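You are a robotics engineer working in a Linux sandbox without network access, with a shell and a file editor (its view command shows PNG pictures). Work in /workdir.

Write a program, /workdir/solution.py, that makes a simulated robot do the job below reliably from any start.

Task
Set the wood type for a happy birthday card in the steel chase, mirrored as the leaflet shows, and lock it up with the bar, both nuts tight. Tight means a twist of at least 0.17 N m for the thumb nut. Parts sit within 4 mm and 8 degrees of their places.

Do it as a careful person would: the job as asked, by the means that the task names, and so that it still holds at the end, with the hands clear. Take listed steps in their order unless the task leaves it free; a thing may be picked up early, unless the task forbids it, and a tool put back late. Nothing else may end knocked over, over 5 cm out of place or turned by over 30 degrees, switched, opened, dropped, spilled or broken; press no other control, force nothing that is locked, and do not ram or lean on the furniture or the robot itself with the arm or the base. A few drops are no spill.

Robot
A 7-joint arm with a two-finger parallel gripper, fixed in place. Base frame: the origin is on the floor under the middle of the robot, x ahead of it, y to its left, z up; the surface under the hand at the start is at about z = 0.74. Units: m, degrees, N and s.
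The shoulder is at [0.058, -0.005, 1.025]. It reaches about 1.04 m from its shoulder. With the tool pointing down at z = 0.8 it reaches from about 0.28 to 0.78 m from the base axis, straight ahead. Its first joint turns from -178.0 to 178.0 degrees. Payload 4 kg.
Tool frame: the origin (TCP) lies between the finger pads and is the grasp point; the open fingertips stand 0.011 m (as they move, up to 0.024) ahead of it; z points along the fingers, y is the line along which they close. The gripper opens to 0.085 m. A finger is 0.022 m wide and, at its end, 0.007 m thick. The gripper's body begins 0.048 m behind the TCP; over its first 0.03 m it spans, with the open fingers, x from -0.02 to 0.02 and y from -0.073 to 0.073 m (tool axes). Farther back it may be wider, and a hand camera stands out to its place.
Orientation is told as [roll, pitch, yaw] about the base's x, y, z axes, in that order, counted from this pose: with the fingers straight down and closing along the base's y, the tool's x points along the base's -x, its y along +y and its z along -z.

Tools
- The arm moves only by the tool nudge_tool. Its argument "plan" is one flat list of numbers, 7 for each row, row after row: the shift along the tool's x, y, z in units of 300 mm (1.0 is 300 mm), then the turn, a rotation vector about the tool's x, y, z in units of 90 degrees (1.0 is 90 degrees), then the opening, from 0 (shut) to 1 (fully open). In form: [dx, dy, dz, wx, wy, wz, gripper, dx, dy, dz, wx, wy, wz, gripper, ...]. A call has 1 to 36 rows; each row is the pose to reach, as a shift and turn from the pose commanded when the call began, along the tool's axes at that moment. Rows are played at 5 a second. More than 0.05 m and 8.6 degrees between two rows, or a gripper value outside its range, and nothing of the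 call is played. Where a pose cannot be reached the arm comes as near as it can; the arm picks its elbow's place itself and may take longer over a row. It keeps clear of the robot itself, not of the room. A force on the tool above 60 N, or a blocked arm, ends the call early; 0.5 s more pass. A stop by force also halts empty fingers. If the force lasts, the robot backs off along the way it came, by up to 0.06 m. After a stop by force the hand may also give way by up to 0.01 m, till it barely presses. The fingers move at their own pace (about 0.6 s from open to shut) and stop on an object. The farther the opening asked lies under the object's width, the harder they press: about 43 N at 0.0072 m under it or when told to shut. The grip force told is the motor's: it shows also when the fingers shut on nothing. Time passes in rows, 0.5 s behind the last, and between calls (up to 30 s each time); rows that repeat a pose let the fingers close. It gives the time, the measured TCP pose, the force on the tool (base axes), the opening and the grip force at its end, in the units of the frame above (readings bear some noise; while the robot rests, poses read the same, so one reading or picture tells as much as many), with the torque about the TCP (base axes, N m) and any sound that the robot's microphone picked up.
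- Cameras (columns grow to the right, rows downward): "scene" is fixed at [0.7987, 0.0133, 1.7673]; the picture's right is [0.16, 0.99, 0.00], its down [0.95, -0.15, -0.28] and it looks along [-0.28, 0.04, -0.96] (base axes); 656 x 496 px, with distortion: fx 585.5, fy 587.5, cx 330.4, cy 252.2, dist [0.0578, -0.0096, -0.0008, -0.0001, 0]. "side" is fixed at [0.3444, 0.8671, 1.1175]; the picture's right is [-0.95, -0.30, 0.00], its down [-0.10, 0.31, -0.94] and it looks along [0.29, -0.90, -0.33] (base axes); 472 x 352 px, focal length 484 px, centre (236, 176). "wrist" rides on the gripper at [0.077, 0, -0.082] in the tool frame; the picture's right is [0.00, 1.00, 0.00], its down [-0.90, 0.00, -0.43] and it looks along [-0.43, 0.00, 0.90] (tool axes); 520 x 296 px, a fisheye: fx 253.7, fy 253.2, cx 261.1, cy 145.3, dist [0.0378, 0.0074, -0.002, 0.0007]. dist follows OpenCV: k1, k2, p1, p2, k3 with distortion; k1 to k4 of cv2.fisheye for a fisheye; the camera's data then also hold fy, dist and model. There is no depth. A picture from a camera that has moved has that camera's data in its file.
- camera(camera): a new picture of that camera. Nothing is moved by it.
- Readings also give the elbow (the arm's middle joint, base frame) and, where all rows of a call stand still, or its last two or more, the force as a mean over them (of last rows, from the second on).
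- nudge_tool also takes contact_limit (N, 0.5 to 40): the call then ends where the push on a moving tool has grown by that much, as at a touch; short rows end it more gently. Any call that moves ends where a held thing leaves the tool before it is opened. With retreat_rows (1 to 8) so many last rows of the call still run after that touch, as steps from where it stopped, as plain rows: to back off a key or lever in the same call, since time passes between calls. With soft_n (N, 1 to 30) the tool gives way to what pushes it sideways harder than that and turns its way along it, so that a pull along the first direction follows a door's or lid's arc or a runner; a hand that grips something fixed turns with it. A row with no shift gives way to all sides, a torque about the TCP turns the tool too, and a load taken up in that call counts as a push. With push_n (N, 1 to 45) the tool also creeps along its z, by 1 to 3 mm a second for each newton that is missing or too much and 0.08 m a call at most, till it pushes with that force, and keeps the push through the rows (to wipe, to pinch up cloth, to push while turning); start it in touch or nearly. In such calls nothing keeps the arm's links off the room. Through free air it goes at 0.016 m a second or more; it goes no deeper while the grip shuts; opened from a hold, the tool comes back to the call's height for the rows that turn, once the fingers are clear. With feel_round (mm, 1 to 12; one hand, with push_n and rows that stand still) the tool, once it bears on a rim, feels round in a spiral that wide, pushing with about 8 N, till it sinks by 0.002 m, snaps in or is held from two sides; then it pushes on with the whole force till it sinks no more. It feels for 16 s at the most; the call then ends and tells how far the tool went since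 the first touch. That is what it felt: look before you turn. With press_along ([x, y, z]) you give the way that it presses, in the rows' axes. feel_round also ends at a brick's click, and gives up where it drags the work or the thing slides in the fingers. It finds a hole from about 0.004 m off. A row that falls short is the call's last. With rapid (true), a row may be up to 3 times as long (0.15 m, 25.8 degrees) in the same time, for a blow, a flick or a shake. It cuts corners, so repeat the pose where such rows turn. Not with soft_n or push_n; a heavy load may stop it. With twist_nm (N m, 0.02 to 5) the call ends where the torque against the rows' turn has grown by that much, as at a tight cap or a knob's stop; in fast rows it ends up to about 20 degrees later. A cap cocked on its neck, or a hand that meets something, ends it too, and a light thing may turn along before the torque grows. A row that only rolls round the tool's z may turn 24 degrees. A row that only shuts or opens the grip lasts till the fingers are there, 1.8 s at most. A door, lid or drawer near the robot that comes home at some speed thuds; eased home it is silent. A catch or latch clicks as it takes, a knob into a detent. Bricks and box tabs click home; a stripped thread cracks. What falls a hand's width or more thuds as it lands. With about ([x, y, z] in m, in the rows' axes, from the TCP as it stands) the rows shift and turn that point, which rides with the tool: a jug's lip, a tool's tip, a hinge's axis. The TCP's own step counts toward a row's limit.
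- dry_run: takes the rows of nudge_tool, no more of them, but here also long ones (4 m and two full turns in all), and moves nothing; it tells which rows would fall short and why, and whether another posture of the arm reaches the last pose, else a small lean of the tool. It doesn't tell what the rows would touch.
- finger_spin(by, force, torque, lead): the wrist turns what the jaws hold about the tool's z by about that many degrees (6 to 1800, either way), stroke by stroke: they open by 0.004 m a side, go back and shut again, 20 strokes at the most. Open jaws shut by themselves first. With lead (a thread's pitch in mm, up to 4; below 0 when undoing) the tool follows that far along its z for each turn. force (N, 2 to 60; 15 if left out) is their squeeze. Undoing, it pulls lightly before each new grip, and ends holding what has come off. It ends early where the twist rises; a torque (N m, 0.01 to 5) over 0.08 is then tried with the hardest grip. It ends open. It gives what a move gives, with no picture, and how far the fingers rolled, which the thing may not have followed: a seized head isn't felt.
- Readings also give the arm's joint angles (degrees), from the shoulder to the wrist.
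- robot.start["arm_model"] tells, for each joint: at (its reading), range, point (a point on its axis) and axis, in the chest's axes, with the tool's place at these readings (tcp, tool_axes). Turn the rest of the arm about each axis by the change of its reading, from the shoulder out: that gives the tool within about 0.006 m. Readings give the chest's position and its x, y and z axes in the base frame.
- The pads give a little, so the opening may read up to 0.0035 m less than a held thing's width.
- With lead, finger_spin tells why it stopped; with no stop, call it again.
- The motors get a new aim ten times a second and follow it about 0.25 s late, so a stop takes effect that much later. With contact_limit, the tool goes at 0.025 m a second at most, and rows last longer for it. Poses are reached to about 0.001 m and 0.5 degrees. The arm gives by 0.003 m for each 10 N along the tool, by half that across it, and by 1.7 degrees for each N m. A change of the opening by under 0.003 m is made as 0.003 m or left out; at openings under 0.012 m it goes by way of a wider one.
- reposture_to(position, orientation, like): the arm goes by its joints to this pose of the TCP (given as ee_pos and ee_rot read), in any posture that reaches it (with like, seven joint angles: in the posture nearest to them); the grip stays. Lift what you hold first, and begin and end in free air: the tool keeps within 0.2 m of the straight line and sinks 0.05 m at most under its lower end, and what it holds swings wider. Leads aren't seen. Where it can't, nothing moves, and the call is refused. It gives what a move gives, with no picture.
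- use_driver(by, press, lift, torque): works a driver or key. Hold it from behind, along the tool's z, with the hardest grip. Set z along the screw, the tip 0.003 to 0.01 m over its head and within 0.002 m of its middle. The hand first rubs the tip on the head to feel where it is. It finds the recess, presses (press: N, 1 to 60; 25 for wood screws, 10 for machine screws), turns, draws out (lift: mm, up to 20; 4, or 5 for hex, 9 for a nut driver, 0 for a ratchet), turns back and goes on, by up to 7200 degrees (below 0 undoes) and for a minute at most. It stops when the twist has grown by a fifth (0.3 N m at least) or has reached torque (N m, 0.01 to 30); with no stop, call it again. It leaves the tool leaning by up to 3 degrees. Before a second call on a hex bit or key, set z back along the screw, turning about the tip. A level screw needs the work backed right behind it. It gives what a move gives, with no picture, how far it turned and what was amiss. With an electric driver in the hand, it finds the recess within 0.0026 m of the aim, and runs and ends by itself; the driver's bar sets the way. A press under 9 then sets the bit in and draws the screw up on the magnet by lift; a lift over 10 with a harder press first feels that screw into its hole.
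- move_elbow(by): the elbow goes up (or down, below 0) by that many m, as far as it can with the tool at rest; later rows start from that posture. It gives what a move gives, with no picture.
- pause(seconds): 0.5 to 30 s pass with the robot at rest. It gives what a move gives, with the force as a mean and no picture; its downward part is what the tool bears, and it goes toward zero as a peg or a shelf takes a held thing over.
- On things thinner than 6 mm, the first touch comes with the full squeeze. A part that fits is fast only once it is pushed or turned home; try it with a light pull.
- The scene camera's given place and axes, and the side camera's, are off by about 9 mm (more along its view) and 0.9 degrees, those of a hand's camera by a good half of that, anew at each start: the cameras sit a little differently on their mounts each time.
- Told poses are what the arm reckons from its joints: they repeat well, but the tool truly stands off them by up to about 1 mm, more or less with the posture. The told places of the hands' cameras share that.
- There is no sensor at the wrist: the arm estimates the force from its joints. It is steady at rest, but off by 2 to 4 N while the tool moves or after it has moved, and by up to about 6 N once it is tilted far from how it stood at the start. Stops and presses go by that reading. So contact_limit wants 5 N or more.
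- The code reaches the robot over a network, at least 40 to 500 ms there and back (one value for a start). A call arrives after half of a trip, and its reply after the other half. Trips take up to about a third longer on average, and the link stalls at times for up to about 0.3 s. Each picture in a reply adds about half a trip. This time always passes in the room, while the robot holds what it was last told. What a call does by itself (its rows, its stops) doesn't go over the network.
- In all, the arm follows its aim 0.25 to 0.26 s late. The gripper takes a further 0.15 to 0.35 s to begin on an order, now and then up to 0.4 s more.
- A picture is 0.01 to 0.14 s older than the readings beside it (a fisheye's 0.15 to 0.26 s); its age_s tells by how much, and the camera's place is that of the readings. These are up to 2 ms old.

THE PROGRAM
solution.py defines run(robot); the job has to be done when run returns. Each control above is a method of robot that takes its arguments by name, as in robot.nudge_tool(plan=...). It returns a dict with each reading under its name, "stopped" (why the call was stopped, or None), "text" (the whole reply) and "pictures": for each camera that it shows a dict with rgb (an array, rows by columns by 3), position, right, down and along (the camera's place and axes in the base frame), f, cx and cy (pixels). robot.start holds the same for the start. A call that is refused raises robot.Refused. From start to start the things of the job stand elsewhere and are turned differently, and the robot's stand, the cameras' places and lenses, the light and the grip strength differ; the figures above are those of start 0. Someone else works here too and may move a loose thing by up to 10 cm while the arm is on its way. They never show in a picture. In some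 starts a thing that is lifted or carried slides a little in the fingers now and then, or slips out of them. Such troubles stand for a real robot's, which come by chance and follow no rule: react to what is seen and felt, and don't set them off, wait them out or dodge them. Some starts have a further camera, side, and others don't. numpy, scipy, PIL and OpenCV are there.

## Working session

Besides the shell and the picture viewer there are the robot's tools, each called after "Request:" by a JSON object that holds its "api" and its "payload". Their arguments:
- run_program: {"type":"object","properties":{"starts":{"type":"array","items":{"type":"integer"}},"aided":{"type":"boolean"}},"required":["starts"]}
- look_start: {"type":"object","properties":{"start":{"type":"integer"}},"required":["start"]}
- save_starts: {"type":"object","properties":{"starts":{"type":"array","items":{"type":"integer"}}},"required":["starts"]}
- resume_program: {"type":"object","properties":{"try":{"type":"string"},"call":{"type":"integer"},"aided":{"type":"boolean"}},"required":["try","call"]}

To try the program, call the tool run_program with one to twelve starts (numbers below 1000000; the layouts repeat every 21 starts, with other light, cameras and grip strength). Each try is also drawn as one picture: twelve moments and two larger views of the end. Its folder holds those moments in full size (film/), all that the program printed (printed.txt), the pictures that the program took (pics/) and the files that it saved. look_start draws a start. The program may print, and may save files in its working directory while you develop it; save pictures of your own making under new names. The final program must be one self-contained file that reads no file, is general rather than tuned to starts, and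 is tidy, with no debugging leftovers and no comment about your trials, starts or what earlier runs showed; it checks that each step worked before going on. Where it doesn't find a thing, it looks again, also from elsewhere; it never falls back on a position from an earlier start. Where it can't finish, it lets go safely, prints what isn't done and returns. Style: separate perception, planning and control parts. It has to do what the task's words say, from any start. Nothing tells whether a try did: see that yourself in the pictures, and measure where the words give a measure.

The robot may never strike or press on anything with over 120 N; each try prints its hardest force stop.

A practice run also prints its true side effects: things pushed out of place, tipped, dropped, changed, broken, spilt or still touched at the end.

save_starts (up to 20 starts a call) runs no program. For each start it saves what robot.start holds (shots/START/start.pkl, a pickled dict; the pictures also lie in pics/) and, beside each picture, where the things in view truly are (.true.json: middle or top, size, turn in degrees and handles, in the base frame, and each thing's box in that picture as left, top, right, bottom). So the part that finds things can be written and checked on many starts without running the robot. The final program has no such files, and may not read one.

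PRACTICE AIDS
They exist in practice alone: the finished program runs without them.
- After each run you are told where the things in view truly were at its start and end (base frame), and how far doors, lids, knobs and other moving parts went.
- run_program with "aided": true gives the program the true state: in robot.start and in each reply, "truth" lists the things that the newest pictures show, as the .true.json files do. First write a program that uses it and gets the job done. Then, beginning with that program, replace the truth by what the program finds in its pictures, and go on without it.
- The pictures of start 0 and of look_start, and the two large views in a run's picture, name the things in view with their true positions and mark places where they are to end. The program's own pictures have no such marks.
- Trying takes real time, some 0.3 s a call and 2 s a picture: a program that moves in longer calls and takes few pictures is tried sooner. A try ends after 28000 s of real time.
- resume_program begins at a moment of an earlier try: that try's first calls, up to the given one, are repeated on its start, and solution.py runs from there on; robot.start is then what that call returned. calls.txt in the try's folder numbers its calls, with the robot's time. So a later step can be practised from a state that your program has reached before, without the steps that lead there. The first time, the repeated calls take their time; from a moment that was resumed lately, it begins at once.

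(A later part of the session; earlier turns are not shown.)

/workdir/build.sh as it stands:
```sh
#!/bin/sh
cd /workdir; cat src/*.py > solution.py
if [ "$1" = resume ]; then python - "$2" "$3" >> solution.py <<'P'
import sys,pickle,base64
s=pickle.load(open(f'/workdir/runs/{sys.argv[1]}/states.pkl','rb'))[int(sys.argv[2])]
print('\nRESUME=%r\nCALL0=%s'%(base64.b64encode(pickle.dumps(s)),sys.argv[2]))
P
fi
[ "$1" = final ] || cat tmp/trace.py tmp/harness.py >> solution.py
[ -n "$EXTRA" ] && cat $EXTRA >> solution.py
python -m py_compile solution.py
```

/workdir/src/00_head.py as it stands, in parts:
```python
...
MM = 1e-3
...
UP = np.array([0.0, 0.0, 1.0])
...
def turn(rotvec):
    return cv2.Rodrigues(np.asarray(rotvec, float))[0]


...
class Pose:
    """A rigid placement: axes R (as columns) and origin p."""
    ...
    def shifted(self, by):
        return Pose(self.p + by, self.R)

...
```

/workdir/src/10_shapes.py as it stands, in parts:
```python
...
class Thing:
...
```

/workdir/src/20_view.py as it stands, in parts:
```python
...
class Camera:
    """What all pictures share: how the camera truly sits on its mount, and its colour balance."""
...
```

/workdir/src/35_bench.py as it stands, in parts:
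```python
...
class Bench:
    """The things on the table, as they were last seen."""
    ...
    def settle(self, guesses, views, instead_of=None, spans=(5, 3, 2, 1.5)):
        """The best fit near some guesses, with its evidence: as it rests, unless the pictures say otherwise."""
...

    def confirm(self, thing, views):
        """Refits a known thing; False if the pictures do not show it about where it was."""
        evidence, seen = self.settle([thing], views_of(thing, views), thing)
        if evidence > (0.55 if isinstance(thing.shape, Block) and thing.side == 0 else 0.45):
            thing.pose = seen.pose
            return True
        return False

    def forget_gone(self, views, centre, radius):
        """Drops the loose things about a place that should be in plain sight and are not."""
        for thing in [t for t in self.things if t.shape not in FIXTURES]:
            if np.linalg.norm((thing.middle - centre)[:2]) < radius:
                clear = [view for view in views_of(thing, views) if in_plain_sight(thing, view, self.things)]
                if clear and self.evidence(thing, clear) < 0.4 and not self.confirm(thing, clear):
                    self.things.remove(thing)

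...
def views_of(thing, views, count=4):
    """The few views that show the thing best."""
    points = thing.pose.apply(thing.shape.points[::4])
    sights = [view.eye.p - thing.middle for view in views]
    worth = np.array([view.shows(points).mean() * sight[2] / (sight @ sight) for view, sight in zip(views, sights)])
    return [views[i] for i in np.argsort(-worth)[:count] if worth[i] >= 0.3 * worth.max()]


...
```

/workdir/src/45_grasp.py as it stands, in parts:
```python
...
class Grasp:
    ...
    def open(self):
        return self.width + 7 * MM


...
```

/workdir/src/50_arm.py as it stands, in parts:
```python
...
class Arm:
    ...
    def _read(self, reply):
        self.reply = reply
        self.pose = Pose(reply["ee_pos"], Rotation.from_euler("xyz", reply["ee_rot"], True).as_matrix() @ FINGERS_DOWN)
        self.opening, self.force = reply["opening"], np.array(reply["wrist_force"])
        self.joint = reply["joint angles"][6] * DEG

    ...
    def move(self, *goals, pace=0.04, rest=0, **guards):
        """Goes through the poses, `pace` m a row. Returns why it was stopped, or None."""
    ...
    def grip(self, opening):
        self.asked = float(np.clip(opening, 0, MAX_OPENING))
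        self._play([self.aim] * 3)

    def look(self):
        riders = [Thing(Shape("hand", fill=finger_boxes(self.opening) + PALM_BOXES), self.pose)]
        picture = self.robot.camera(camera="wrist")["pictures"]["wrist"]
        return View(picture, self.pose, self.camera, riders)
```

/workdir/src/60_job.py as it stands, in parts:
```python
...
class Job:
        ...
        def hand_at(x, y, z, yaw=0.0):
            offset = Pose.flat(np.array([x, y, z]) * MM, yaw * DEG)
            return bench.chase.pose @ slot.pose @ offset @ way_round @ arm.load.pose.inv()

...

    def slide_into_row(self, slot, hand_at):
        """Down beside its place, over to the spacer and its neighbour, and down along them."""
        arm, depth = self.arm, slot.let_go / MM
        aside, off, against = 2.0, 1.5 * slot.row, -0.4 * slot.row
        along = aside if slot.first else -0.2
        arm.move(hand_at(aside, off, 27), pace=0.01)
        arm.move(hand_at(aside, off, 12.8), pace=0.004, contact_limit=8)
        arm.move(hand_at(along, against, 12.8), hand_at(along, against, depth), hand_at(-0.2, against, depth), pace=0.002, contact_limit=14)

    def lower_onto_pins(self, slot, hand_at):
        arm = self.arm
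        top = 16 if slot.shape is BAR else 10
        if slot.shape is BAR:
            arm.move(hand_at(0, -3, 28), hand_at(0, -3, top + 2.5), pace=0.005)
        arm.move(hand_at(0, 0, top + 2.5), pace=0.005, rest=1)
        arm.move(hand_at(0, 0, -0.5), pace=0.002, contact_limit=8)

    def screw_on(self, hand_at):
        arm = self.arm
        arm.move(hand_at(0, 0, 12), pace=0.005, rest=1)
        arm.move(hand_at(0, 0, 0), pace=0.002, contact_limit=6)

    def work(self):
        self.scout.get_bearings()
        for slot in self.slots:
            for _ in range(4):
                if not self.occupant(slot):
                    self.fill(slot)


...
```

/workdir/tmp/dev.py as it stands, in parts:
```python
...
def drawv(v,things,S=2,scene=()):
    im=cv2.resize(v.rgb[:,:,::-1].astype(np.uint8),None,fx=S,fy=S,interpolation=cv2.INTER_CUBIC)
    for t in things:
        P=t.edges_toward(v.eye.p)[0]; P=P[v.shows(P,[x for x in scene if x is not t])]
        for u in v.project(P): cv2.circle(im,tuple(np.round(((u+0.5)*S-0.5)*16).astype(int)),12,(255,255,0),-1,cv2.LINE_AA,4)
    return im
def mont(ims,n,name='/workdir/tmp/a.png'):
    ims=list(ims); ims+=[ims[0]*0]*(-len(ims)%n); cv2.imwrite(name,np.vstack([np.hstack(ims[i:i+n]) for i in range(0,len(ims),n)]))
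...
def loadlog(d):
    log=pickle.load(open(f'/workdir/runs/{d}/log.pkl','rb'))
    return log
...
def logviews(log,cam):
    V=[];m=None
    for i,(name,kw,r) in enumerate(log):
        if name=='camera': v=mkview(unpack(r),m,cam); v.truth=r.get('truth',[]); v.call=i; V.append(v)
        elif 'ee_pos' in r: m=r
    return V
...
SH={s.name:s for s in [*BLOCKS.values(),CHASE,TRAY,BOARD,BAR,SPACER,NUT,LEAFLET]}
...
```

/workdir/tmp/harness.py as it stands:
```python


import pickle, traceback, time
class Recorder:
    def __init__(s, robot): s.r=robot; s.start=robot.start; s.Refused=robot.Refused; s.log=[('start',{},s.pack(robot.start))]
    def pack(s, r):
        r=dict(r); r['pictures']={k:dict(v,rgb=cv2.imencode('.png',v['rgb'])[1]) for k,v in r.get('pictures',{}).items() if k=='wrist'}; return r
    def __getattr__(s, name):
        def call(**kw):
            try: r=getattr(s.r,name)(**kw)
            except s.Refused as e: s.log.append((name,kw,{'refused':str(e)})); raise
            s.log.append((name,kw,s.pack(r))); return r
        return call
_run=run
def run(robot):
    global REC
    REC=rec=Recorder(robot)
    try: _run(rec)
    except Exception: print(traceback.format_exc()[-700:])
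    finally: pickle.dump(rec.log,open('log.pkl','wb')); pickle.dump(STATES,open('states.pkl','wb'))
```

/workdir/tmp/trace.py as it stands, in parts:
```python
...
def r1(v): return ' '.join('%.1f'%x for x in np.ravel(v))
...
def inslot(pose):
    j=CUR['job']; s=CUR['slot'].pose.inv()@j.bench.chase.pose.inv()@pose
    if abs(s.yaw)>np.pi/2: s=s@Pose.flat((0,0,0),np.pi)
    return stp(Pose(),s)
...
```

```bash
cd /workdir; cat runs/014_start0/trace.txt
```

```text
known leaflet chase tray tray board bar spacer nut nut E D T I A H * P Y L A Y R H B * P | missing [] table 739.8
== #54 t78 the spacer
   confirm spacer True 0.83 moved -0.2 0.1 -0.0 0.0 -0.0 0.0 
   #59 picked at 704.2 63.5 761.5 side 0 slant 0 w 18.0 open 17.9 grasp 0.0 0.0 29.6 tilt 0 j 17.7 60.9 30.9 56.1 -28.5 69.4 -77.1
   in hand: ('0.2 -0.0 0.2 0.0 0.1 0.1', '0.75')
   chase True 0.89 -0.0 -0.5 -0.0 -0.0 0.0 -0.0
   #64 move  at -0.1 0.3 0.1 -0.1 0.1 0.0 F -0.7 -1.9 2.3
   confirm spacer True 0.93 moved 0.6 0.5 0.0 0.0 -0.0 0.1 slot -0.5 0.6 0.0 0.0 0.0 0.1
== #67 t114 * in the top row
   confirm * True 0.80 moved -0.1 -0.4 -0.0 0.0 0.0 0.3 
   #72 picked at 650.1 377.1 756.3 side 0 slant 0 w 28.0 open 28.1 grasp 0.0 0.0 36.9 tilt 0 j 25.7 71.8 -30.9 31.8 29.7 80.6 141.6
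   in hand: ('-0.1 -0.0 0.5 0.2 -0.7 -0.4', '0.65')
   chase True 0.82 0.2 0.6 0.0 0.0 0.0 -0.2
   #77 move  at 1.5 1.4 13.3 -0.1 0.2 -0.2 F -0.2 -0.5 1.8
   #78 move  at 0.3 -0.4 4.2 -0.1 0.1 -0.2 F 1.0 -0.7 0.8
   confirm * True 0.79 moved -0.2 -1.3 -0.0 0.0 -0.0 1.2 slot 1.3 -0.2 -0.0 0.0 0.0 1.2
== #81 t137 Y in the top row
   confirm Y True 0.77 moved -0.3 -0.1 -0.0 -0.0 0.0 -0.1 
   #86 picked at 650.0 273.5 756.3 side 0 slant 0 w 34.0 open 34.1 grasp 4.0 0.0 36.3 tilt 0 j 18.8 60.3 -14.7 54.6 14.2 66.5 57.8
   in hand: ('-0.3 0.1 0.3 -0.1 -0.6 0.3', '0.69')
   chase True 0.89 -0.2 0.1 -0.0 -0.0 -0.0 0.1
   #90 move  at 1.9 2.0 12.7 -0.2 0.0 0.2 F -0.3 -1.8 0.9
   #91 move  at 0.4 -0.0 4.1 -0.2 -0.1 0.3 F 2.5 -1.4 1.6
   confirm Y True 0.79 moved -0.1 -0.7 0.0 -0.0 -0.0 -0.2 slot 0.7 -0.1 -0.0 0.0 -0.0 -0.2
== #94 t155 P in the top row
   confirm P True 0.83 moved 0.0 0.4 -0.0 -0.0 0.0 0.4 
   #99 picked at 640.8 -284.4 756.4 side 0 slant 0 w 34.0 open 34.1 grasp 4.0 0.0 36.3 tilt 0 j -32.3 60.3 -15.1 54.6 14.4 66.5 102.0
   in hand: ('-1.0 0.2 0.9 -0.1 -0.5 0.1', '0.82')
   chase True 0.91 0.1 -0.5 -0.0 -0.0 -0.0 0.0
   #103 move  at 1.9 1.4 12.6 -0.0 -0.2 0.0 F 0.0 -0.5 1.2
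   #104 move  at 0.2 -0.2 3.9 -0.0 -0.3 0.0 F 0.8 -0.7 1.6
   confirm P True 0.85 moved -0.7 0.3 -0.0 -0.0 -0.0 0.5 slot -0.3 -0.7 -0.0 0.0 -0.0 0.5
== #107 t174 P in the top row
   confirm P True 0.79 moved -0.1 -0.4 -0.0 0.0 0.0 0.1 
   #112 picked at 579.0 389.2 756.3 side 0 slant 0 w 34.0 open 34.1 grasp 2.0 0.0 36.3 tilt 0 j 43.9 59.7 17.6 55.5 -16.5 66.8 -66.2
   in hand: ('-0.8 0.1 0.6 -0.1 0.4 0.0', '0.70')
   chase True 0.87 -0.1 0.3 -0.0 -0.0 -0.0 0.0
   #116 move  at 1.7 1.4 12.8 0.2 -0.1 -0.1 F -1.0 -0.6 1.1
   #117 move  at 0.6 0.1 4.1 0.2 -0.2 -0.1 F 2.0 -1.1 1.3
   confirm P True 0.78 moved -0.0 -0.8 -0.0 -0.0 0.0 0.2 slot 0.8 -0.0 -0.0 0.0 -0.0 0.2
== #120 t195 A in the top row
   confirm A True 0.81 moved -0.1 -0.2 -0.0 -0.0 0.0 0.3 
   #125 picked at 650.1 325.3 756.3 side 0 slant 0 w 34.0 open 34.1 grasp 4.0 0.0 36.3 tilt 0 j 24.1 63.9 -13.0 45.9 12.1 71.2 54.4
   in hand: ('-0.2 0.0 0.5 0.1 0.5 -0.1', '0.73')
   chase True 0.84 -0.1 0.6 -0.1 -0.0 -0.0 0.1
   #129 move  at 2.2 1.7 12.7 0.1 -0.2 0.1 F -1.2 -1.4 0.7
   #130 move  at 0.9 0.1 4.6 0.2 -0.3 0.0 F 2.0 -1.5 1.9
   confirm A True 0.83 moved -0.1 -1.6 -0.0 -0.0 0.0 0.0 slot 1.6 -0.1 -0.0 -0.0 -0.0 0.0
== #133 t214 H in the top row
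   confirm H True 0.76 moved -0.3 -0.4 -0.0 0.0 0.0 -0.1 
   #139 picked at 589.9 273.1 756.3 side 0 slant 0 w 34.0 open 34.1 grasp -4.0 0.0 36.3 tilt 0 j 42.4 54.6 31.8 72.2 -29.4 61.0 -96.3
   in hand: ('-0.5 -0.0 0.3 -0.0 0.2 -0.2', '0.70')
   chase True 0.84 -0.5 -0.9 -0.0 0.0 -0.0 0.1
   #143 move  at 2.1 1.0 12.6 -0.3 0.1 -0.2 F -1.0 -0.8 1.1
   #144 move  at -0.3 -0.4 4.0 -0.3 0.1 -0.2 F -1.1 -2.0 1.5
   confirm H True 0.74 moved -0.1 -0.3 -0.0 0.0 0.0 0.3 slot 0.3 -0.1 -0.0 -0.0 0.0 0.3
== #147 t236 * in the top row
   confirm * True 0.84 moved -0.2 0.5 -0.0 -0.0 0.0 0.1 
   #152 picked at 648.4 -180.7 756.3 side 0 slant 0 w 34.0 open 34.1 grasp 0.0 0.0 36.3 tilt 0 j -3.2 57.0 30.8 66.2 -28.5 64.0 -59.9
   in hand: ('-0.9 0.1 0.7 -0.0 0.4 -0.2', '0.73')
   chase True 0.88 0.6 0.7 -0.0 -0.0 -0.0 -0.2
   #157 move  at 2.1 1.5 12.8 -0.1 -0.1 -0.0 F -1.1 -0.9 0.4
   #158 move  at 0.4 -0.3 3.8 -0.1 -0.1 -0.0 F 0.5 0.3 1.6
   confirm * True 0.74 moved -0.2 -1.3 -0.0 0.0 0.0 -0.3 slot 1.3 -0.2 -0.0 -0.0 0.0 -0.3
== #161 t258 Y in the bottom row
   confirm Y True 0.83 moved -0.0 0.3 0.0 -0.0 -0.0 0.0 
   #166 picked at 744.2 -117.2 751.4 side 0 slant 0 w 21.5 open 21.6 grasp 0.0 0.0 37.3 tilt 0 j -6.8 67.7 11.2 36.9 -10.8 76.1 -2.3
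   in hand: ('-0.2 0.0 0.5 0.0 0.6 0.3', '0.67')
   chase True 0.90 0.6 -0.4 0.0 0.0 0.0 0.0
   #170 move  at 1.7 -1.1 14.2 0.1 0.2 -0.2 F 0.3 -0.5 3.6
   #171 move  at -0.0 -0.1 3.4 0.0 0.1 -0.2 F -0.4 -1.7 0.0
   confirm Y True 0.85 moved -0.9 -0.3 -0.0 -0.0 -0.0 -0.4 slot 0.3 -0.9 -0.0 0.0 -0.0 -0.4
== #174 t277 A in the bottom row
   confirm A True 0.81 moved 0.4 0.3 -0.0 -0.0 0.0 -0.2 
   #179 picked at 716.6 -293.5 756.4 side 0 slant 0 w 34.0 open 34.1 grasp 0.6 0.0 38.2 tilt 7 j -21.2 65.1 10.6 42.0 -11.4 66.6 10.0
   in hand: ('-1.0 -0.0 0.9 -0.0 0.2 -0.0', '0.71')
   chase True 0.88 -0.5 0.1 0.0 0.0 -0.0 0.0
   #183 move  at 1.7 -1.2 12.4 0.1 0.2 0.1 F -0.6 -1.4 0.6
   #184 move  at -0.3 0.3 3.5 0.1 0.1 0.1 F -1.1 -1.0 1.4
   confirm A True 0.79 moved 0.2 -0.8 -0.0 0.0 -0.0 0.1 slot 0.8 0.2 -0.0 0.0 0.0 0.1
== #187 t296 D in the bottom row
   confirm D True 0.74 moved -0.2 0.0 -0.0 -0.0 0.0 0.1 
   #193 picked at 590.0 325.6 756.3 side 0 slant 0 w 34.0 open 34.1 grasp 4.0 0.0 36.3 tilt 0 j 24.3 56.6 -15.0 63.2 14.0 62.0 49.8
   in hand: ('-0.8 0.2 0.7 -0.0 -0.1 0.0', '0.74')
   chase True 0.82 -0.0 0.3 0.1 -0.0 0.0 0.2
   #197 move  at 2.1 -2.2 11.8 0.1 0.3 0.0 F -0.0 -0.8 0.1
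   #198 move  at 0.9 0.7 3.9 0.1 0.2 -0.1 F 3.2 -2.2 0.8
   confirm D True 0.85 moved 0.4 -0.6 -0.0 -0.0 -0.0 0.4 slot 0.6 0.4 -0.0 0.0 -0.0 0.4
== #201 t318 H in the bottom row
   confirm H True 0.80 moved -0.0 0.1 -0.0 0.0 0.0 -0.1 
   #207 picked at 644.7 -232.9 756.3 side 0 slant 0 w 34.0 open 34.1 grasp -4.0 0.0 36.3 tilt 0 j -10.1 58.4 28.3 61.5 -26.2 65.8 -55.1
   in hand: ('-0.7 -0.1 0.9 0.0 -0.5 -0.4', '0.71')
   chase True 0.89 -0.1 -0.3 -0.0 0.0 -0.0 -0.1
   #211 move  at 2.6 -2.0 12.6 -0.1 -0.1 0.1 F 0.2 -1.2 0.3
   #212 move  at -0.1 0.1 4.0 -0.1 -0.1 0.1 F -0.8 -0.6 1.9
   confirm H True 0.67 moved 0.1 -0.7 -0.0 0.0 -0.0 0.0 slot 0.7 0.1 -0.0 0.0 0.0 0.0
== #215 t340 T in the bottom row
   confirm T True 0.81 moved -0.4 0.1 -0.0 -0.0 0.0 -0.1 
   #221 picked at 710.0 325.6 756.3 side 0 slant 0 w 34.0 open 34.1 grasp 5.4 0.0 37.4 tilt 7 j 20.6 71.7 -13.6 28.1 6.8 77.7 61.1
   in hand: ('-0.9 0.3 0.3 -0.0 -1.5 0.2', '0.79')
   chase True 0.80 0.1 -0.0 0.0 -0.0 -0.0 -0.1
   #225 move  at 2.4 -0.9 12.5 0.1 0.0 -0.1 F -0.2 0.3 1.3
   #226 move  at 0.2 0.4 4.0 0.1 -0.2 -0.1 F 1.2 -0.6 0.3
   confirm T True 0.83 moved -0.1 -0.1 -0.0 0.0 -0.0 0.2 slot 0.1 -0.1 -0.0 0.0 0.0 0.2
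== #229 t363 R in the bottom row
   confirm R True 0.84 moved 0.1 0.3 -0.0 -0.0 0.0 0.4 
   #234 picked at 588.7 -163.2 756.4 side 0 slant 0 w 34.0 open 34.1 grasp 2.0 0.0 36.3 tilt 0 j -16.3 47.3 2.1 82.2 -2.1 50.5 47.8
   in hand: ('-0.9 0.0 0.2 -0.0 -0.7 0.1', '0.70')
   chase True 0.68 0.3 0.4 0.0 -0.0 -0.0 0.1
   #238 move  at 2.1 -1.7 12.8 0.1 0.1 -0.0 F -0.6 -0.2 0.9
   #239 move  at 0.6 0.0 4.5 0.1 -0.1 -0.0 F 0.9 -0.6 2.3
   confirm R True 0.83 moved -0.2 -1.0 -0.0 -0.0 -0.0 -0.4 slot 1.0 -0.2 -0.0 0.0 -0.0 -0.4
== #242 t381 I in the bottom row
   confirm I True 0.90 moved -0.3 0.2 -0.0 -0.0 0.0 -0.1 
   #247 picked at 728.0 275.5 756.3 side 0 slant 0 w 34.0 open 34.1 grasp 9.0 0.0 38.7 tilt 30 j 47.5 58.5 33.5 73.3 -14.1 31.3 -34.4
   in hand: ('-0.9 0.2 1.5 -0.0 0.9 0.2', '0.77')
   chase True 0.90 -0.5 -0.3 0.0 0.0 0.0 0.0
   #251 move  at 1.8 -2.2 11.9 0.1 -0.1 -0.0 F -1.2 1.9 0.7
   #252 move  at 0.3 0.8 3.2 0.1 -0.1 -0.0 F -1.5 0.9 0.6
   confirm I False 0.42 moved 0.0 0.0 0.0 0.0 0.0 -0.0 slot -0.0 0.0 0.0 -0.0 -0.0 -0.0
  !! TROUBLE #255 it does not sit in its place
```

```bash
cd /workdir; ls runs/014_start0/film runs/014_start0/pics | tail -30; cat > tmp/t.py <<'E'
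exec(open('/workdir/tmp/dev.py').read())
def resume(d,call):
    s=pickle.load(open(f'/workdir/runs/{d}/states.pkl','rb'))[call]; cam=Camera(); cam.mount=Pose(*s['mount']); cam.gain=s['gain']; b=Bench(); b.table=s['table']; b.mat=s['mat']
    b.things=[Thing(SH[n],Pose(p,R)) for n,p,R in s['things']]; return cam,b,logviews(loadlog(d),cam)
cam,b,V=resume('014_start0',242)
mont([drawv(v,[],2) for v in V[-2:]],1)
E
python tmp/t.py; sed -n 2,4p tmp/t.py >> tmp/dev.py
```

```text
221_wrist.json
221_wrist.png
226_wrist.json
226_wrist.png
233_wrist.json
233_wrist.png
236_wrist.json
236_wrist.png
241_wrist.json
241_wrist.png
248_wrist.json
248_wrist.png
251_wrist.json
251_wrist.png
257_wrist.json
257_wrist.png
263_wrist.json
263_wrist.png
265_wrist.json
265_wrist.png
270_wrist.json
270_wrist.png
277_wrist.json
277_wrist.png
279_wrist.json
279_wrist.png
285_wrist.json
285_wrist.png
291_wrist.json
291_wrist.png
```

View /workdir/tmp/a.png

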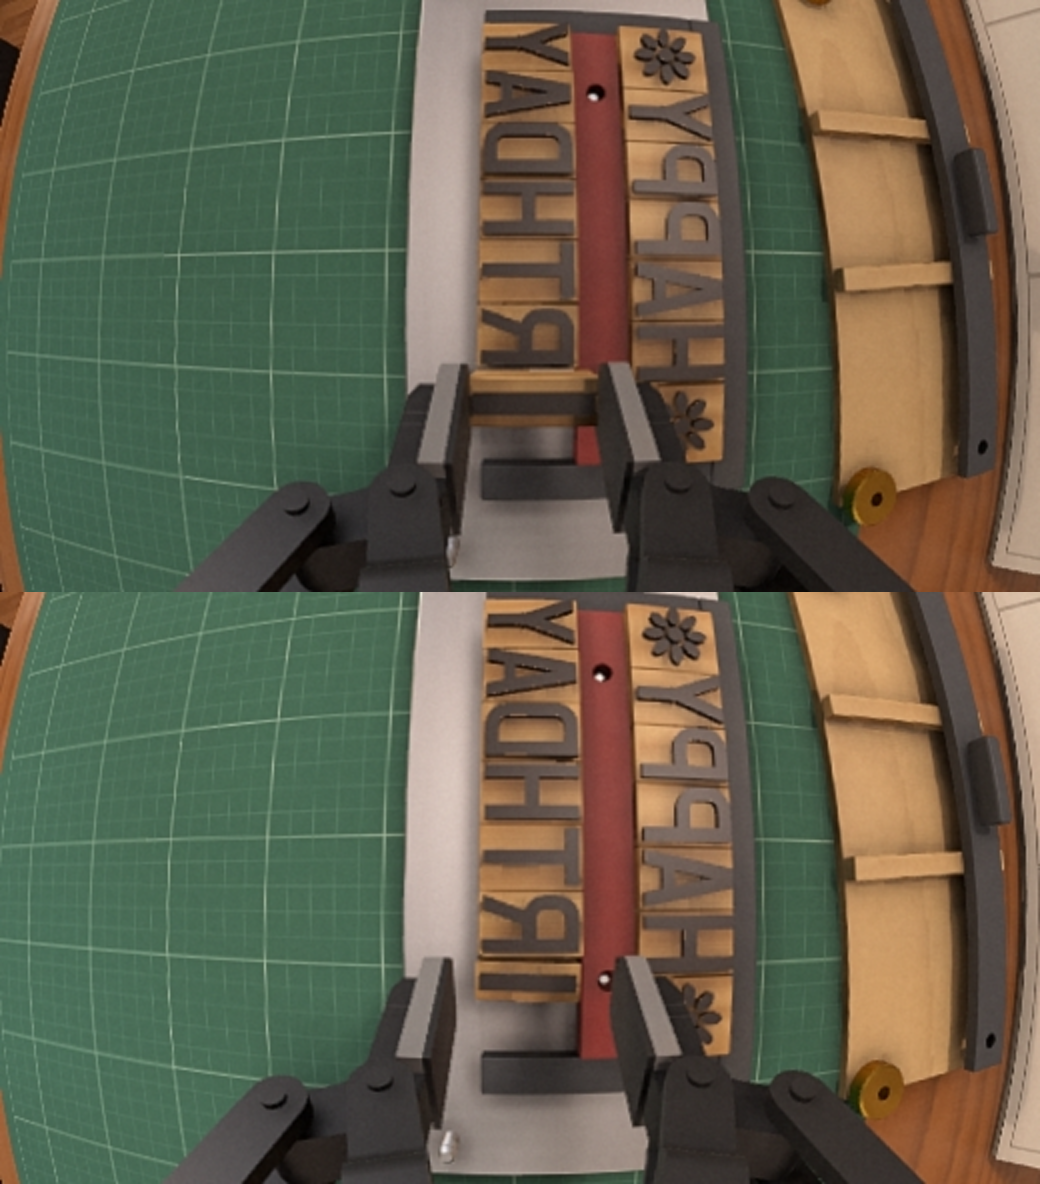

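```bash
cd /workdir; python - <<'E'
s=open('src/35_bench.py').read()
old=s[s.index("    def confirm(self, thing, views):"):s.index("    def forget_gone")]
new='''    def confirm(self, thing, views):
        """Refits a known thing; False if the pictures do not show it about where it was."""
        views = views_of(thing, views)
        evidence, seen = self.settle([thing], views, thing)
        if evidence < 0.7:
            shifts = [(2.5, 0, 0), (-2.5, 0, 0), (0, 2.5, 0), (0, -2.5, 0)]
            evidence, seen = self.settle([seen] + [Thing(thing.shape, thing.pose.shifted(turn(thing.pose.yaw * UP) @ shift * MM))
                                                   for shift in shifts], views, thing, (3, 2, 1.5))
        if evidence > (0.55 if isinstance(thing.shape, Block) and thing.side == 0 else 0.45):
            thing.pose = seen.pose
            return True
        return False

'''
s=s.replace(old,new); open('src/35_bench.py','w').write(s)
s=open('src/60_job.py').read()
old=s[s.index("    def slide_into_row"):s.index("    def lower_onto_pins")]
new='''    def slide_into_row(self, slot, hand_at):
        """Down beside its place, over to the spacer and its neighbour, and down along them."""
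        arm, depth = self.arm, slot.let_go / MM
        aside, off, against = 4.5, 1.5 * slot.row, -0.4 * slot.row
        along = 2.0 if slot.first else 1.0
        arm.move(hand_at(aside, off, 27), pace=0.01)
        arm.move(hand_at(aside, off, 12.8), pace=0.004, contact_limit=8)
        arm.move(hand_at(along, against, 12.8), hand_at(along, against, depth), hand_at(-0.6, against, depth), pace=0.002, contact_limit=14)

'''
s=s.replace(old,new)
s=s.replace('''        arm.move(hand_at(0, 0, 0), pace=0.002, contact_limit=6)
''','''        arm.move(hand_at(0, 0, 0), pace=0.002, contact_limit=6)
        arm.look()
        for _ in range(4):
            arm._read(arm.robot.finger_spin(by=1800, force=15, torque=0.28, lead=1.0))
            arm.aim = arm.pose
            print(arm.reply["text"][:900], inslot(arm.pose @ arm.load.pose))
            arm.look()
            if "twist" in arm.reply["text"]: break
''')
open('src/60_job.py','w').write(s)
E
./build.sh resume 014_start0 242
```

```text
(no output)
```

Request:
{"api": "resume_program", "payload": {"try": "014_start0", "call": 242, "aided": true}}

```text
start 0: the program ran to its end; ended at 408 s after 13 calls; force stops 0; side effects: none; picture: runs/015_start0/film.png
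truly, at the start (base frame, m): type chase middle [0.574, 0.042, 0.751], turned -90.0 degrees; daisy block middle [0.65, 0.377, 0.757], turned -87.0 degrees; letter h block middle [0.59, 0.273, 0.757], turned -89.0 degrees; letter a block middle [0.65, 0.325, 0.757], turned -92.0 degrees; letter p block middle [0.579, 0.389, 0.757], turned 142.0 degrees; letter p block middle [0.641, -0.285, 0.757], turned -97.0 degrees; letter y block middle [0.65, 0.273, 0.757], turned -90.0 degrees; daisy block middle [0.648, -0.181, 0.757], turned -94.0 degrees; letter b block middle [0.581, -0.28, 0.757], turned -96.0 degrees; letter i block middle [0.728, 0.275, 0.757], turned 169.0 degrees; letter r block middle [0.588, -0.163, 0.757], turned -151.0 degrees; letter t block middle [0.71, 0.325, 0.757], turned -93.0 degrees; letter h block middle [0.644, -0.233, 0.757], turned -92.0 degrees; letter d block middle [0.59, 0.325, 0.757], turned -91.0 degrees; letter a block middle [0.716, -0.293, 0.757], turned -19.0 degrees; letter y block middle [0.744, -0.117, 0.752], turned -106.0 degrees
truly, at the end (base frame, m): type chase middle [0.574, 0.042, 0.751], turned -90.0 degrees; daisy block middle [0.608, 0.111, 0.758], turned 90.0 degrees; letter h block middle [0.607, 0.0, 0.758], turned -90.0 degrees; letter a block middle [0.607, 0.022, 0.758], turned -90.0 degrees; letter p block middle [0.607, 0.043, 0.758], turned -90.0 degrees; letter p block middle [0.607, 0.065, 0.758], turned -90.0 degrees; letter y block middle [0.607, 0.086, 0.758], turned -90.0 degrees; daisy block middle [0.607, -0.025, 0.758], turned 90.0 degrees; letter b block middle [0.581, -0.28, 0.757], turned -96.0 degrees; letter i block middle [0.554, -0.015, 0.758], turned -85.0 degrees; letter r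 block middle [0.555, 0.007, 0.758], turned -90.0 degrees; letter t block middle [0.555, 0.028, 0.758], turned -90.0 degrees; letter h block middle [0.555, 0.05, 0.758], turned -90.0 degrees; letter d block middle [0.555, 0.071, 0.758], turned -90.0 degrees; letter a block middle [0.555, 0.093, 0.758], turned -90.0 degrees; letter y block middle [0.555, 0.114, 0.758], turned -90.0 degrees
#255 I in the bottom row trouble: it does not sit in its place
Traceback (most recent call last):
  File "solution.py", line 1525, in run
    try: _run(rec)
         ~~~~^^^^^
  File "solution.py", line 1447, in run
    Job(robot).work()
    ~~~~~~~~~~~~~~~^^
  File "solution.py", line 1443, in work
    self.fill(slot)
    ~~~~~~~~~^^^^^^
  File "solution.py", line 1468, in fill
    try: return _fill(self,slot,*a,**k)
                ~~~~~^^^^^^^^^^^^^^^^^^
  File "solution.py", line 1335, in fill
    return self.set_in(part, *plan, slot)
           ~~~~~~~~~~~^^^^^^^^^^^^^^^^^^^
  File "solution.py", line 1407, in set_in
    raise Trouble("it does not sit in its place")
<run_path>.Trouble: it does not sit in its place
```

```bash
cd /workdir; cat runs/015*/trace.txt
```

```text
== #242 t381 I in the bottom row
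   confirm I True 0.90 moved -0.4 0.3 0.0 -0.0 -0.0 0.1 
   #247 picked at 728.0 275.7 756.3 side 0 slant 0 w 34.0 open 34.1 grasp 9.0 0.0 38.7 tilt 30 j 47.5 58.3 33.3 73.8 -14.5 30.7 -33.9
   in hand: ('-0.6 0.3 1.1 -0.1 0.7 0.8', '0.73')
   chase True 0.89 -0.2 -0.4 0.1 0.0 -0.0 0.1
   #251 move  at 5.1 -1.5 12.6 -0.2 -0.3 0.1 F -1.9 0.3 1.4
   #252 move  at -0.2 0.1 3.9 0.1 -0.4 0.1 F 1.4 0.1 -0.8
   confirm I True 0.67 moved -0.4 4.2 0.0 -0.0 0.0 4.5 slot -4.2 -0.3 0.0 0.0 -0.0 4.5
  !! TROUBLE #255 it does not sit in its place
```

```bash
cd /workdir; cat > tmp/x.py <<'E'
_rel=Job.release
def tr(arm):
    r=arm.robot.camera(camera='wrist'); t=[t for t in r['truth'] if 'letter i' in t['name']]
    print(t[0] if t else None)
def release(self,part,grasp):
    arm=self.arm; tr(arm); print(r1(arm.force)); arm.grip(grasp.open); tr(arm); print(arm.opening); _rel(self,part,grasp); tr(arm)
Job.release=release
E
EXTRA=tmp/x.py ./build.sh resume 014_start0 242
cat > tmp/t.py <<'E'
exec(open('/workdir/tmp/dev.py').read())
cam,b,V=resume('014_start0',242)
V=logviews(loadlog('015_start0'),cam)
mont([drawv(v,[],3)[300:800,500:1100] for v in V[-3:]],3)
E
python tmp/t.py
```

```text
(no output)
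```

View /workdir/tmp/a.png

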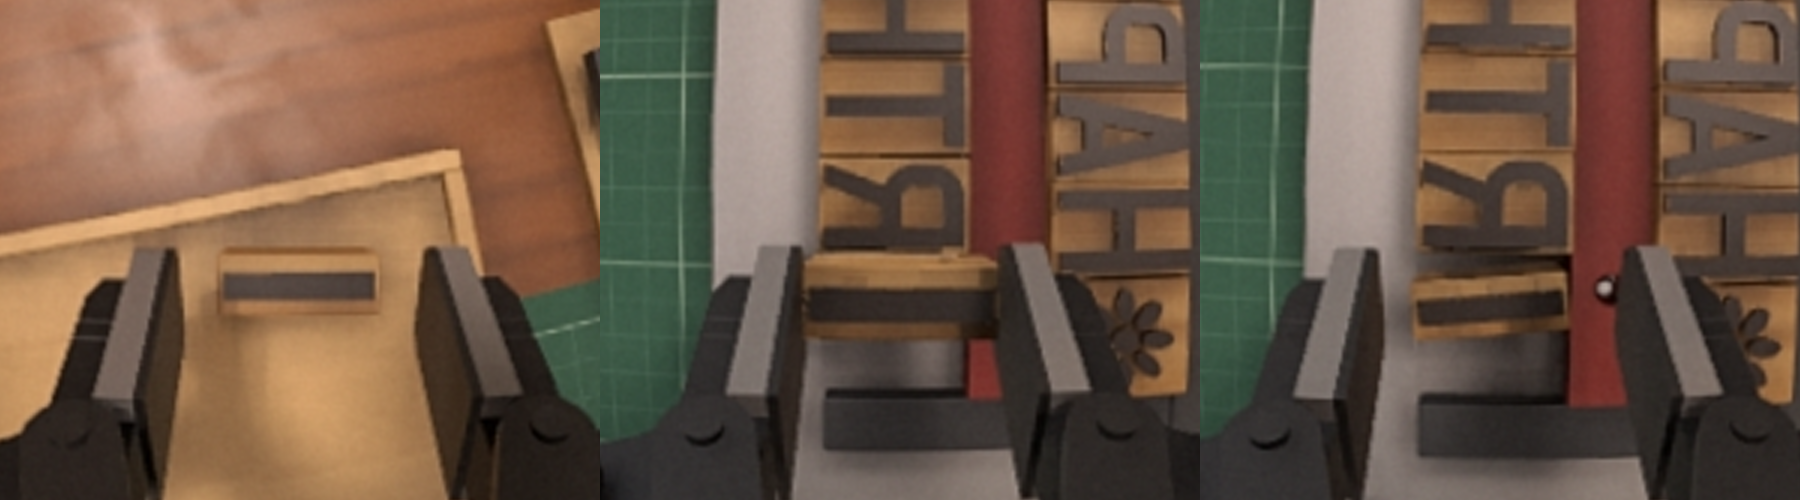

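Request:
{"api": "resume_program", "payload": {"try": "014_start0", "call": 242, "aided": true}}

```text
start 0: the program ran to its end; ended at 750 s after 101 calls; force stops 0; side effects: none; picture: runs/016_start0/film.png
truly, at the start (base frame, m): type chase middle [0.574, 0.042, 0.751], turned -90.0 degrees; daisy block middle [0.65, 0.377, 0.757], turned -87.0 degrees; letter h block middle [0.59, 0.273, 0.757], turned -89.0 degrees; letter a block middle [0.65, 0.325, 0.757], turned -92.0 degrees; letter p block middle [0.579, 0.389, 0.757], turned 142.0 degrees; letter p block middle [0.641, -0.285, 0.757], turned -97.0 degrees; letter y block middle [0.65, 0.273, 0.757], turned -90.0 degrees; daisy block middle [0.648, -0.181, 0.757], turned -94.0 degrees; letter b block middle [0.581, -0.28, 0.757], turned -96.0 degrees; letter i block middle [0.728, 0.275, 0.757], turned 169.0 degrees; letter r block middle [0.588, -0.163, 0.757], turned -151.0 degrees; letter t block middle [0.71, 0.325, 0.757], turned -93.0 degrees; letter h block middle [0.644, -0.233, 0.757], turned -92.0 degrees; letter d block middle [0.59, 0.325, 0.757], turned -91.0 degrees; letter a block middle [0.716, -0.293, 0.757], turned -19.0 degrees; letter y block middle [0.744, -0.117, 0.752], turned -106.0 degrees
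truly, at the end (base frame, m): type chase middle [0.574, 0.042, 0.751], turned -90.0 degrees; daisy block middle [0.608, 0.111, 0.758], turned 90.0 degrees; letter h block middle [0.608, 0.0, 0.758], turned -90.0 degrees; letter a block middle [0.607, 0.022, 0.758], turned -90.0 degrees; letter p block middle [0.607, 0.043, 0.758], turned -90.0 degrees; letter p block middle [0.607, 0.065, 0.758], turned -90.0 degrees; letter y block middle [0.607, 0.086, 0.758], turned -90.0 degrees; daisy block middle [0.608, -0.025, 0.758], turned 90.0 degrees; letter b block middle [0.555, -0.029, 0.758], turned -90.0 degrees; letter i block middle [0.555, -0.011, 0.758], turned -90.0 degrees; letter r block middle [0.555, 0.007, 0.758], turned -90.0 degrees; letter t block middle [0.555, 0.028, 0.758], turned -90.0 degrees; letter h block middle [0.555, 0.05, 0.758], turned -90.0 degrees; letter d block middle [0.555, 0.071, 0.758], turned -90.0 degrees; letter a block middle [0.555, 0.093, 0.758], turned -90.0 degrees; letter y block middle [0.555, 0.114, 0.758], turned -90.0 degrees
ize': [0.013, 0.034, 0.023], 'yaw': -90.0, 'tilt': 0, 'foot_top_z': [0.746, 0.769]}
time_s: 738.9
ee_pos: [0.5265, -0.0768, 0.791]
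ee_rot: [1.0, -0.9, 136.2]
wrist_force: [-0.1, 0.4, -0.3]
mean force: [0.11, 0.44, -0.04]
moment: [0.07, 0.05, -0.06]
opening: 0.0
gripper_force: 34.3
joint angles: [-1.8, 41.4, 11.7, 99.0, -11.1, 42.0, -24.7]
elbow: [0.3389, -0.014, 1.3389]
chest position: [0.0, 0.0, 1.0247]
chest axes: [[1.0, 0.0, 0.0], [0.0, 1.0, 0.0], [0.0, 0.0, 1.0]]
fingers rolled: 618.0
strokes: 5
stopped: the grip shut on nothing 0.2 -1.0 8.1 0.0 -0.9 -44.2
time_s: 741.0
ee_pos: [0.5265, -0.0768, 0.791]
ee_rot: [1.0, -0.9, 136.2]
wrist_force: [0.0, 0.3, -0.4]
mean force: [-0.05, 0.33, -0.52]
moment: [0.06, 0.05, -0.06]
opening: 0.0
gripper_force: 34.5
joint angles: [-1.7, 41.4, 11.7, 99.0, -11.1, 42.0, -24.7]
elbow: [0.3389, -0.014, 1.3389]
chest position: [0.0, 0.0, 1.0247]
chest axes: [[1.0, 0.0, 0.0], [0.0, 1.0, 0.0], [0.0, 0.0, 1.0]]
fingers rolled: 0.0
strokes: 0
stopped: the jaws are shut, and hold nothing 0.2 -1.0 8.1 0.0 -0.9 -44.2
time_s: 743.2
ee_pos: [0.5265, -0.0768, 0.791]
ee_rot: [1.0, -0.9, 136.2]
wrist_force: [0.0, 0.2, -0.5]
mean force: [-0.01, 0.3, -0.5]
moment: [0.07, 0.06, -0.06]
opening: 0.0
gripper_force: 34.5
joint angles: [-1.7, 41.4, 11.7, 99.0, -11.1, 42.0, -24.7]
elbow: [0.3389, -0.014, 1.3389]
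chest position: [0.0, 0.0, 1.0247]
chest axes: [[1.0, 0.0, 0.0], [0.0, 1.0, 0.0], [0.0, 0.0, 1.0]]
fingers rolled: 0.0
strokes: 0
stopped: the jaws are shut, and hold nothing 0.2 -1.0 8.1 0.0 -0.9 -44.2
time_s: 745.3
ee_pos: [0.5265, -0.0768, 0.791]
ee_rot: [1.0, -0.9, 136.2]
wrist_force: [0.0, 0.3, -0.5]
mean force: [0.01, 0.33, -0.5]
moment: [0.07, 0.05, -0.06]
opening: 0.0
gripper_force: 34.4
joint angles: [-1.7, 41.4, 11.7, 99.0, -11.1, 42.0, -24.7]
elbow: [0.3389, -0.014, 1.3389]
chest position: [0.0, 0.0, 1.0247]
chest axes: [[1.0, 0.0, 0.0], [0.0, 1.0, 0.0], [0.0, 0.0, 1.0]]
fingers rolled: 0.0
strokes: 0
stopped: the jaws are shut, and hold nothing 0.2 -1.0 8.1 0.0 -0.9 -44.2
{'name': 'letter i block', 'centre': [0.555, -0.011, 0.758], 'size': [0.013, 0.034, 0.023], 'yaw': -90.0, 'tilt': 0, 'foot_top_z': [0.746, 0.769]}
0.0 0.3 -0.5
{'name': 'letter i block', 'centre': [0.555, -0.011, 0.758], 'size': [0.013, 0.034, 0.023], 'yaw': -90.0, 'tilt': 0, 'foot_top_z': [0.746, 0.769]}
0.0307
{'name': 'letter i block', 'centre': [0.555, -0.011, 0.758], 'size': [0.013, 0.034, 0.023], 'yaw': -90.0, 'tilt': 0, 'foot_top_z': [0.746, 0.769]}
```

```bash
cd /workdir; cat runs/016*/trace.txt; grep -v "^chest\|^elbow\|^mean\|^{" runs/016*/printed.txt | head -90
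cat > tmp/t.py <<'E'
exec(open('/workdir/tmp/dev.py').read())
cam,b,V=resume('014_start0',242)
V=logviews(loadlog('016_start0'),cam)
print([v.call+242 for v in V])
mont([drawv(v,[],1) for v in V[11:]][:20],4)
E
python tmp/t.py
```

```text
== #242 t381 I in the bottom row
   confirm I True 0.89 moved -0.7 0.3 -0.0 -0.0 -0.0 0.1 
   #247 picked at 727.7 275.7 756.3 side 0 slant 0 w 34.0 open 34.1 grasp 9.0 0.0 38.7 tilt 30 j 47.5 58.3 33.2 73.9 -13.9 30.5 -34.3
   in hand: ('-0.6 0.0 1.5 0.0 0.8 0.2', '0.71')
   chase True 0.90 -0.5 -1.1 -0.0 -0.0 0.0 -0.0
   #251 move  at 4.0 -2.2 12.1 0.1 -0.0 -0.1 F -1.0 1.0 1.4
   #252 move  at -0.4 0.7 3.4 0.1 -0.1 -0.1 F 0.2 -0.6 0.1
   confirm I True 0.81 moved -0.6 0.5 -0.0 0.0 0.0 -0.3 slot -0.5 -0.6 -0.0 -0.0 0.0 -0.3
== #259 t409 B in the bottom row
   confirm B True 0.86 moved -0.0 -0.0 -0.0 -0.0 0.0 -0.9 
   #264 picked at 580.9 -280.3 756.3 side 0 slant 0 w 34.0 open 34.1 grasp 2.0 0.0 36.3 tilt 0 j -39.0 53.9 -21.0 71.6 19.8 57.9 98.6
   in hand: ('-0.1 0.1 0.8 -0.1 0.5 -0.0', '0.69')
   chase True 0.72 0.4 0.9 -0.0 -0.0 -0.0 -0.1
   #268 move  at 4.2 -1.9 12.4 -0.2 0.1 0.1 F -0.3 -1.5 0.1
   #269 move  at 0.3 0.1 4.2 -0.1 0.1 0.1 F 0.5 -0.5 0.6
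   confirm B True 0.69 moved 0.3 -1.5 0.0 -0.0 -0.0 -0.0 slot 1.5 0.3 -0.0 0.0 -0.0 -0.0
== #276 t428 the bar
   confirm bar True 0.74 moved -0.0 -0.1 -0.1 -0.0 -0.0 -0.0 
   #281 picked at 762.5 66.8 764.3 side 0 slant 0 w 38.8 open 40.0 grasp 0.0 2.0 32.5 tilt 0 j 5.4 69.4 0.0 31.0 0.2 79.5 -2.1
   in hand: ('-0.0 0.1 0.3 -0.0 -0.1 0.0', '0.80')
   chase True 0.98 0.2 -0.0 0.1 0.0 0.0 0.0
   #286 move  at -0.3 0.1 0.2 0.0 0.2 -0.0 F -1.2 -1.6 -1.5
   confirm bar True 0.85 moved 0.5 0.1 -0.0 0.0 -0.0 -0.1 slot -0.1 0.5 -0.0 0.0 0.0 -0.1
== #293 t449 the left nut
   confirm nut True 0.83 moved 0.3 0.2 0.0 -0.0 0.0 0.3 
   #298 picked at 706.0 -67.5 750.5 side 0 slant 4 w 24.0 open 24.4 grasp 0.0 0.0 29.1 tilt 0 j -17.5 62.2 -25.0 54.9 20.0 66.1 86.7
   in hand: ('-0.5 0.0 -0.1 0.0 -2.2 0.0', '0.82')
   chase True 0.83 0.3 -0.3 0.1 0.0 0.0 0.2
   #302 move STOP stopped in row 5: the force on the tool chang at 0.1 -0.2 5.8 -0.0 0.1 -0.2 F -0.1 -1.2 -0.6
   confirm nut True 0.79 moved -0.2 0.1 -0.0 0.0 -0.0 0.2 slot -0.1 -0.2 -0.0 0.0 0.0 0.2
== #318 t662 the right nut
   confirm nut True 0.79 moved -0.1 0.7 -0.0 0.0 -0.0 0.0 
   #323 picked at 699.8 179.2 751.2 side 0 slant 0 w 24.0 open 24.7 grasp 0.0 0.0 29.1 tilt 0 j 8.8 63.7 -19.4 48.9 18.6 69.6 65.9
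   in hand: ('-0.1 0.1 0.4 -0.0 1.2 0.0', '0.81')
   chase True 0.77 -0.5 0.0 0.0 -0.0 -0.0 0.1
   #327 move STOP stopped in row 5: the force on the tool chang at -0.2 -0.2 6.0 0.1 0.2 0.1 F -0.2 -0.4 1.3
   confirm nut True 0.78 moved -2.2 1.7 0.0 0.0 0.0 -0.1 slot -1.7 -2.1 0.0 -0.0 0.0 -0.1
-0.6 -0.2 0.1
0.0403
-0.5 -0.5 0.6
0.0408
-1.6 1.2 -1.5
0.0455
time_s: 528.1
ee_pos: [0.5253, 0.1619, 0.7858]
ee_rot: [-0.6, -2.2, -10.0]
wrist_force: [-1.2, 0.7, -0.8]
moment: [-0.11, 0.03, -0.06]
opening: 0.0359
gripper_force: 0.1
joint angles: [50.5, 51.4, 50.9, 99.3, -48.3, 51.8, -169.5]
fingers rolled: 910.0
strokes: 6 -0.1 0.5 3.8 4.1 -0.9 -10.6
time_s: 588.6
ee_pos: [0.525, 0.1614, 0.7844]
ee_rot: [-0.9, -1.9, -10.0]
wrist_force: [-0.9, 1.0, -0.3]
moment: [-0.08, -0.09, -0.04]
opening: 0.0364
gripper_force: 0.1
joint angles: [50.7, 51.9, 51.3, 99.0, -48.4, 52.3, -169.6]
fingers rolled: 720.0
strokes: 5 0.6 0.0 2.3 3.8 -1.1 -10.6
time_s: 655.2
ee_pos: [0.5248, 0.162, 0.7869]
ee_rot: [0.4, 2.1, 159.7]
wrist_force: [-1.5, -0.6, -0.1]
moment: [0.09, -0.15, -0.09]
opening: 0.0
gripper_force: 34.4
joint angles: [25.2, 42.1, 7.9, 98.0, -5.8, 38.9, -35.1]
fingers rolled: 540.0
strokes: 5
stopped: the grip shut on nothing -0.3 -1.2 4.8 -0.0 -0.3 -20.9
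time_s: 657.3
ee_pos: [0.5249, 0.1621, 0.7869]
ee_rot: [0.4, 2.1, 159.7]
wrist_force: [-1.5, -0.6, -0.1]
moment: [0.09, -0.15, -0.09]
opening: 0.0
gripper_force: 34.5
joint angles: [25.2, 42.1, 7.9, 98.0, -5.8, 38.9, -35.2]
fingers rolled: 0.0
strokes: 0
stopped: the jaws are shut, and hold nothing -0.4 -1.1 4.8 -0.0 -0.3 -20.9
-1.5 -0.6 -0.1
0.0307
time_s: 738.9
ee_pos: [0.5265, -0.0768, 0.791]
ee_rot: [1.0, -0.9, 136.2]
wrist_force: [-0.1, 0.4, -0.3]
moment: [0.07, 0.05, -0.06]
opening: 0.0
gripper_force: 34.3
joint angles: [-1.8, 41.4, 11.7, 99.0, -11.1, 42.0, -24.7]
fingers rolled: 618.0
strokes: 5
stopped: the grip shut on nothing 0.2 -1.0 8.1 0.0 -0.9 -44.2
time_s: 741.0
ee_pos: [0.5265, -0.0768, 0.791]
ee_rot: [1.0, -0.9, 136.2]
wrist_force: [0.0, 0.3, -0.4]
moment: [0.06, 0.05, -0.06]
opening: 0.0
gripper_force: 34.5
joint angles: [-1.7, 41.4, 11.7, 99.0, -11.1, 42.0, -24.7]
fingers rolled: 0.0
strokes: 0
stopped: the jaws are shut, and hold nothing 0.2 -1.0 8.1 0.0 -0.9 -44.2
time_s: 743.2
ee_pos: [0.5265, -0.0768, 0.791]
ee_rot: [1.0, -0.9, 136.2]
wrist_force: [0.0, 0.2, -0.5]
moment: [0.07, 0.06, -0.06]
opening: 0.0
gripper_force: 34.5
joint angles: [-1.7, 41.4, 11.7, 99.0, -11.1, 42.0, -24.7]
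fingers rolled: 0.0
strokes: 0
stopped: the jaws are shut, and hold nothing 0.2 -1.0 8.1 0.0 -0.9 -44.2
time_s: 745.3
ee_pos: [0.5265, -0.0768, 0.791]
ee_rot: [1.0, -0.9, 136.2]
wrist_force: [0.0, 0.3, -0.5]
moment: [0.07, 0.05, -0.06]
opening: 0.0
gripper_force: 34.4
[244, 249, 253, 255, 258, 259, 261, 266, 270, 272, 275, 276, 278, 283, 287, 289, 292, 293, 295, 300, 303, 305, 307, 309, 311, 312, 314, 317, 318, 320, 325, 328, 330, 332, 334, 336, 337, 339, 342, 343]
```

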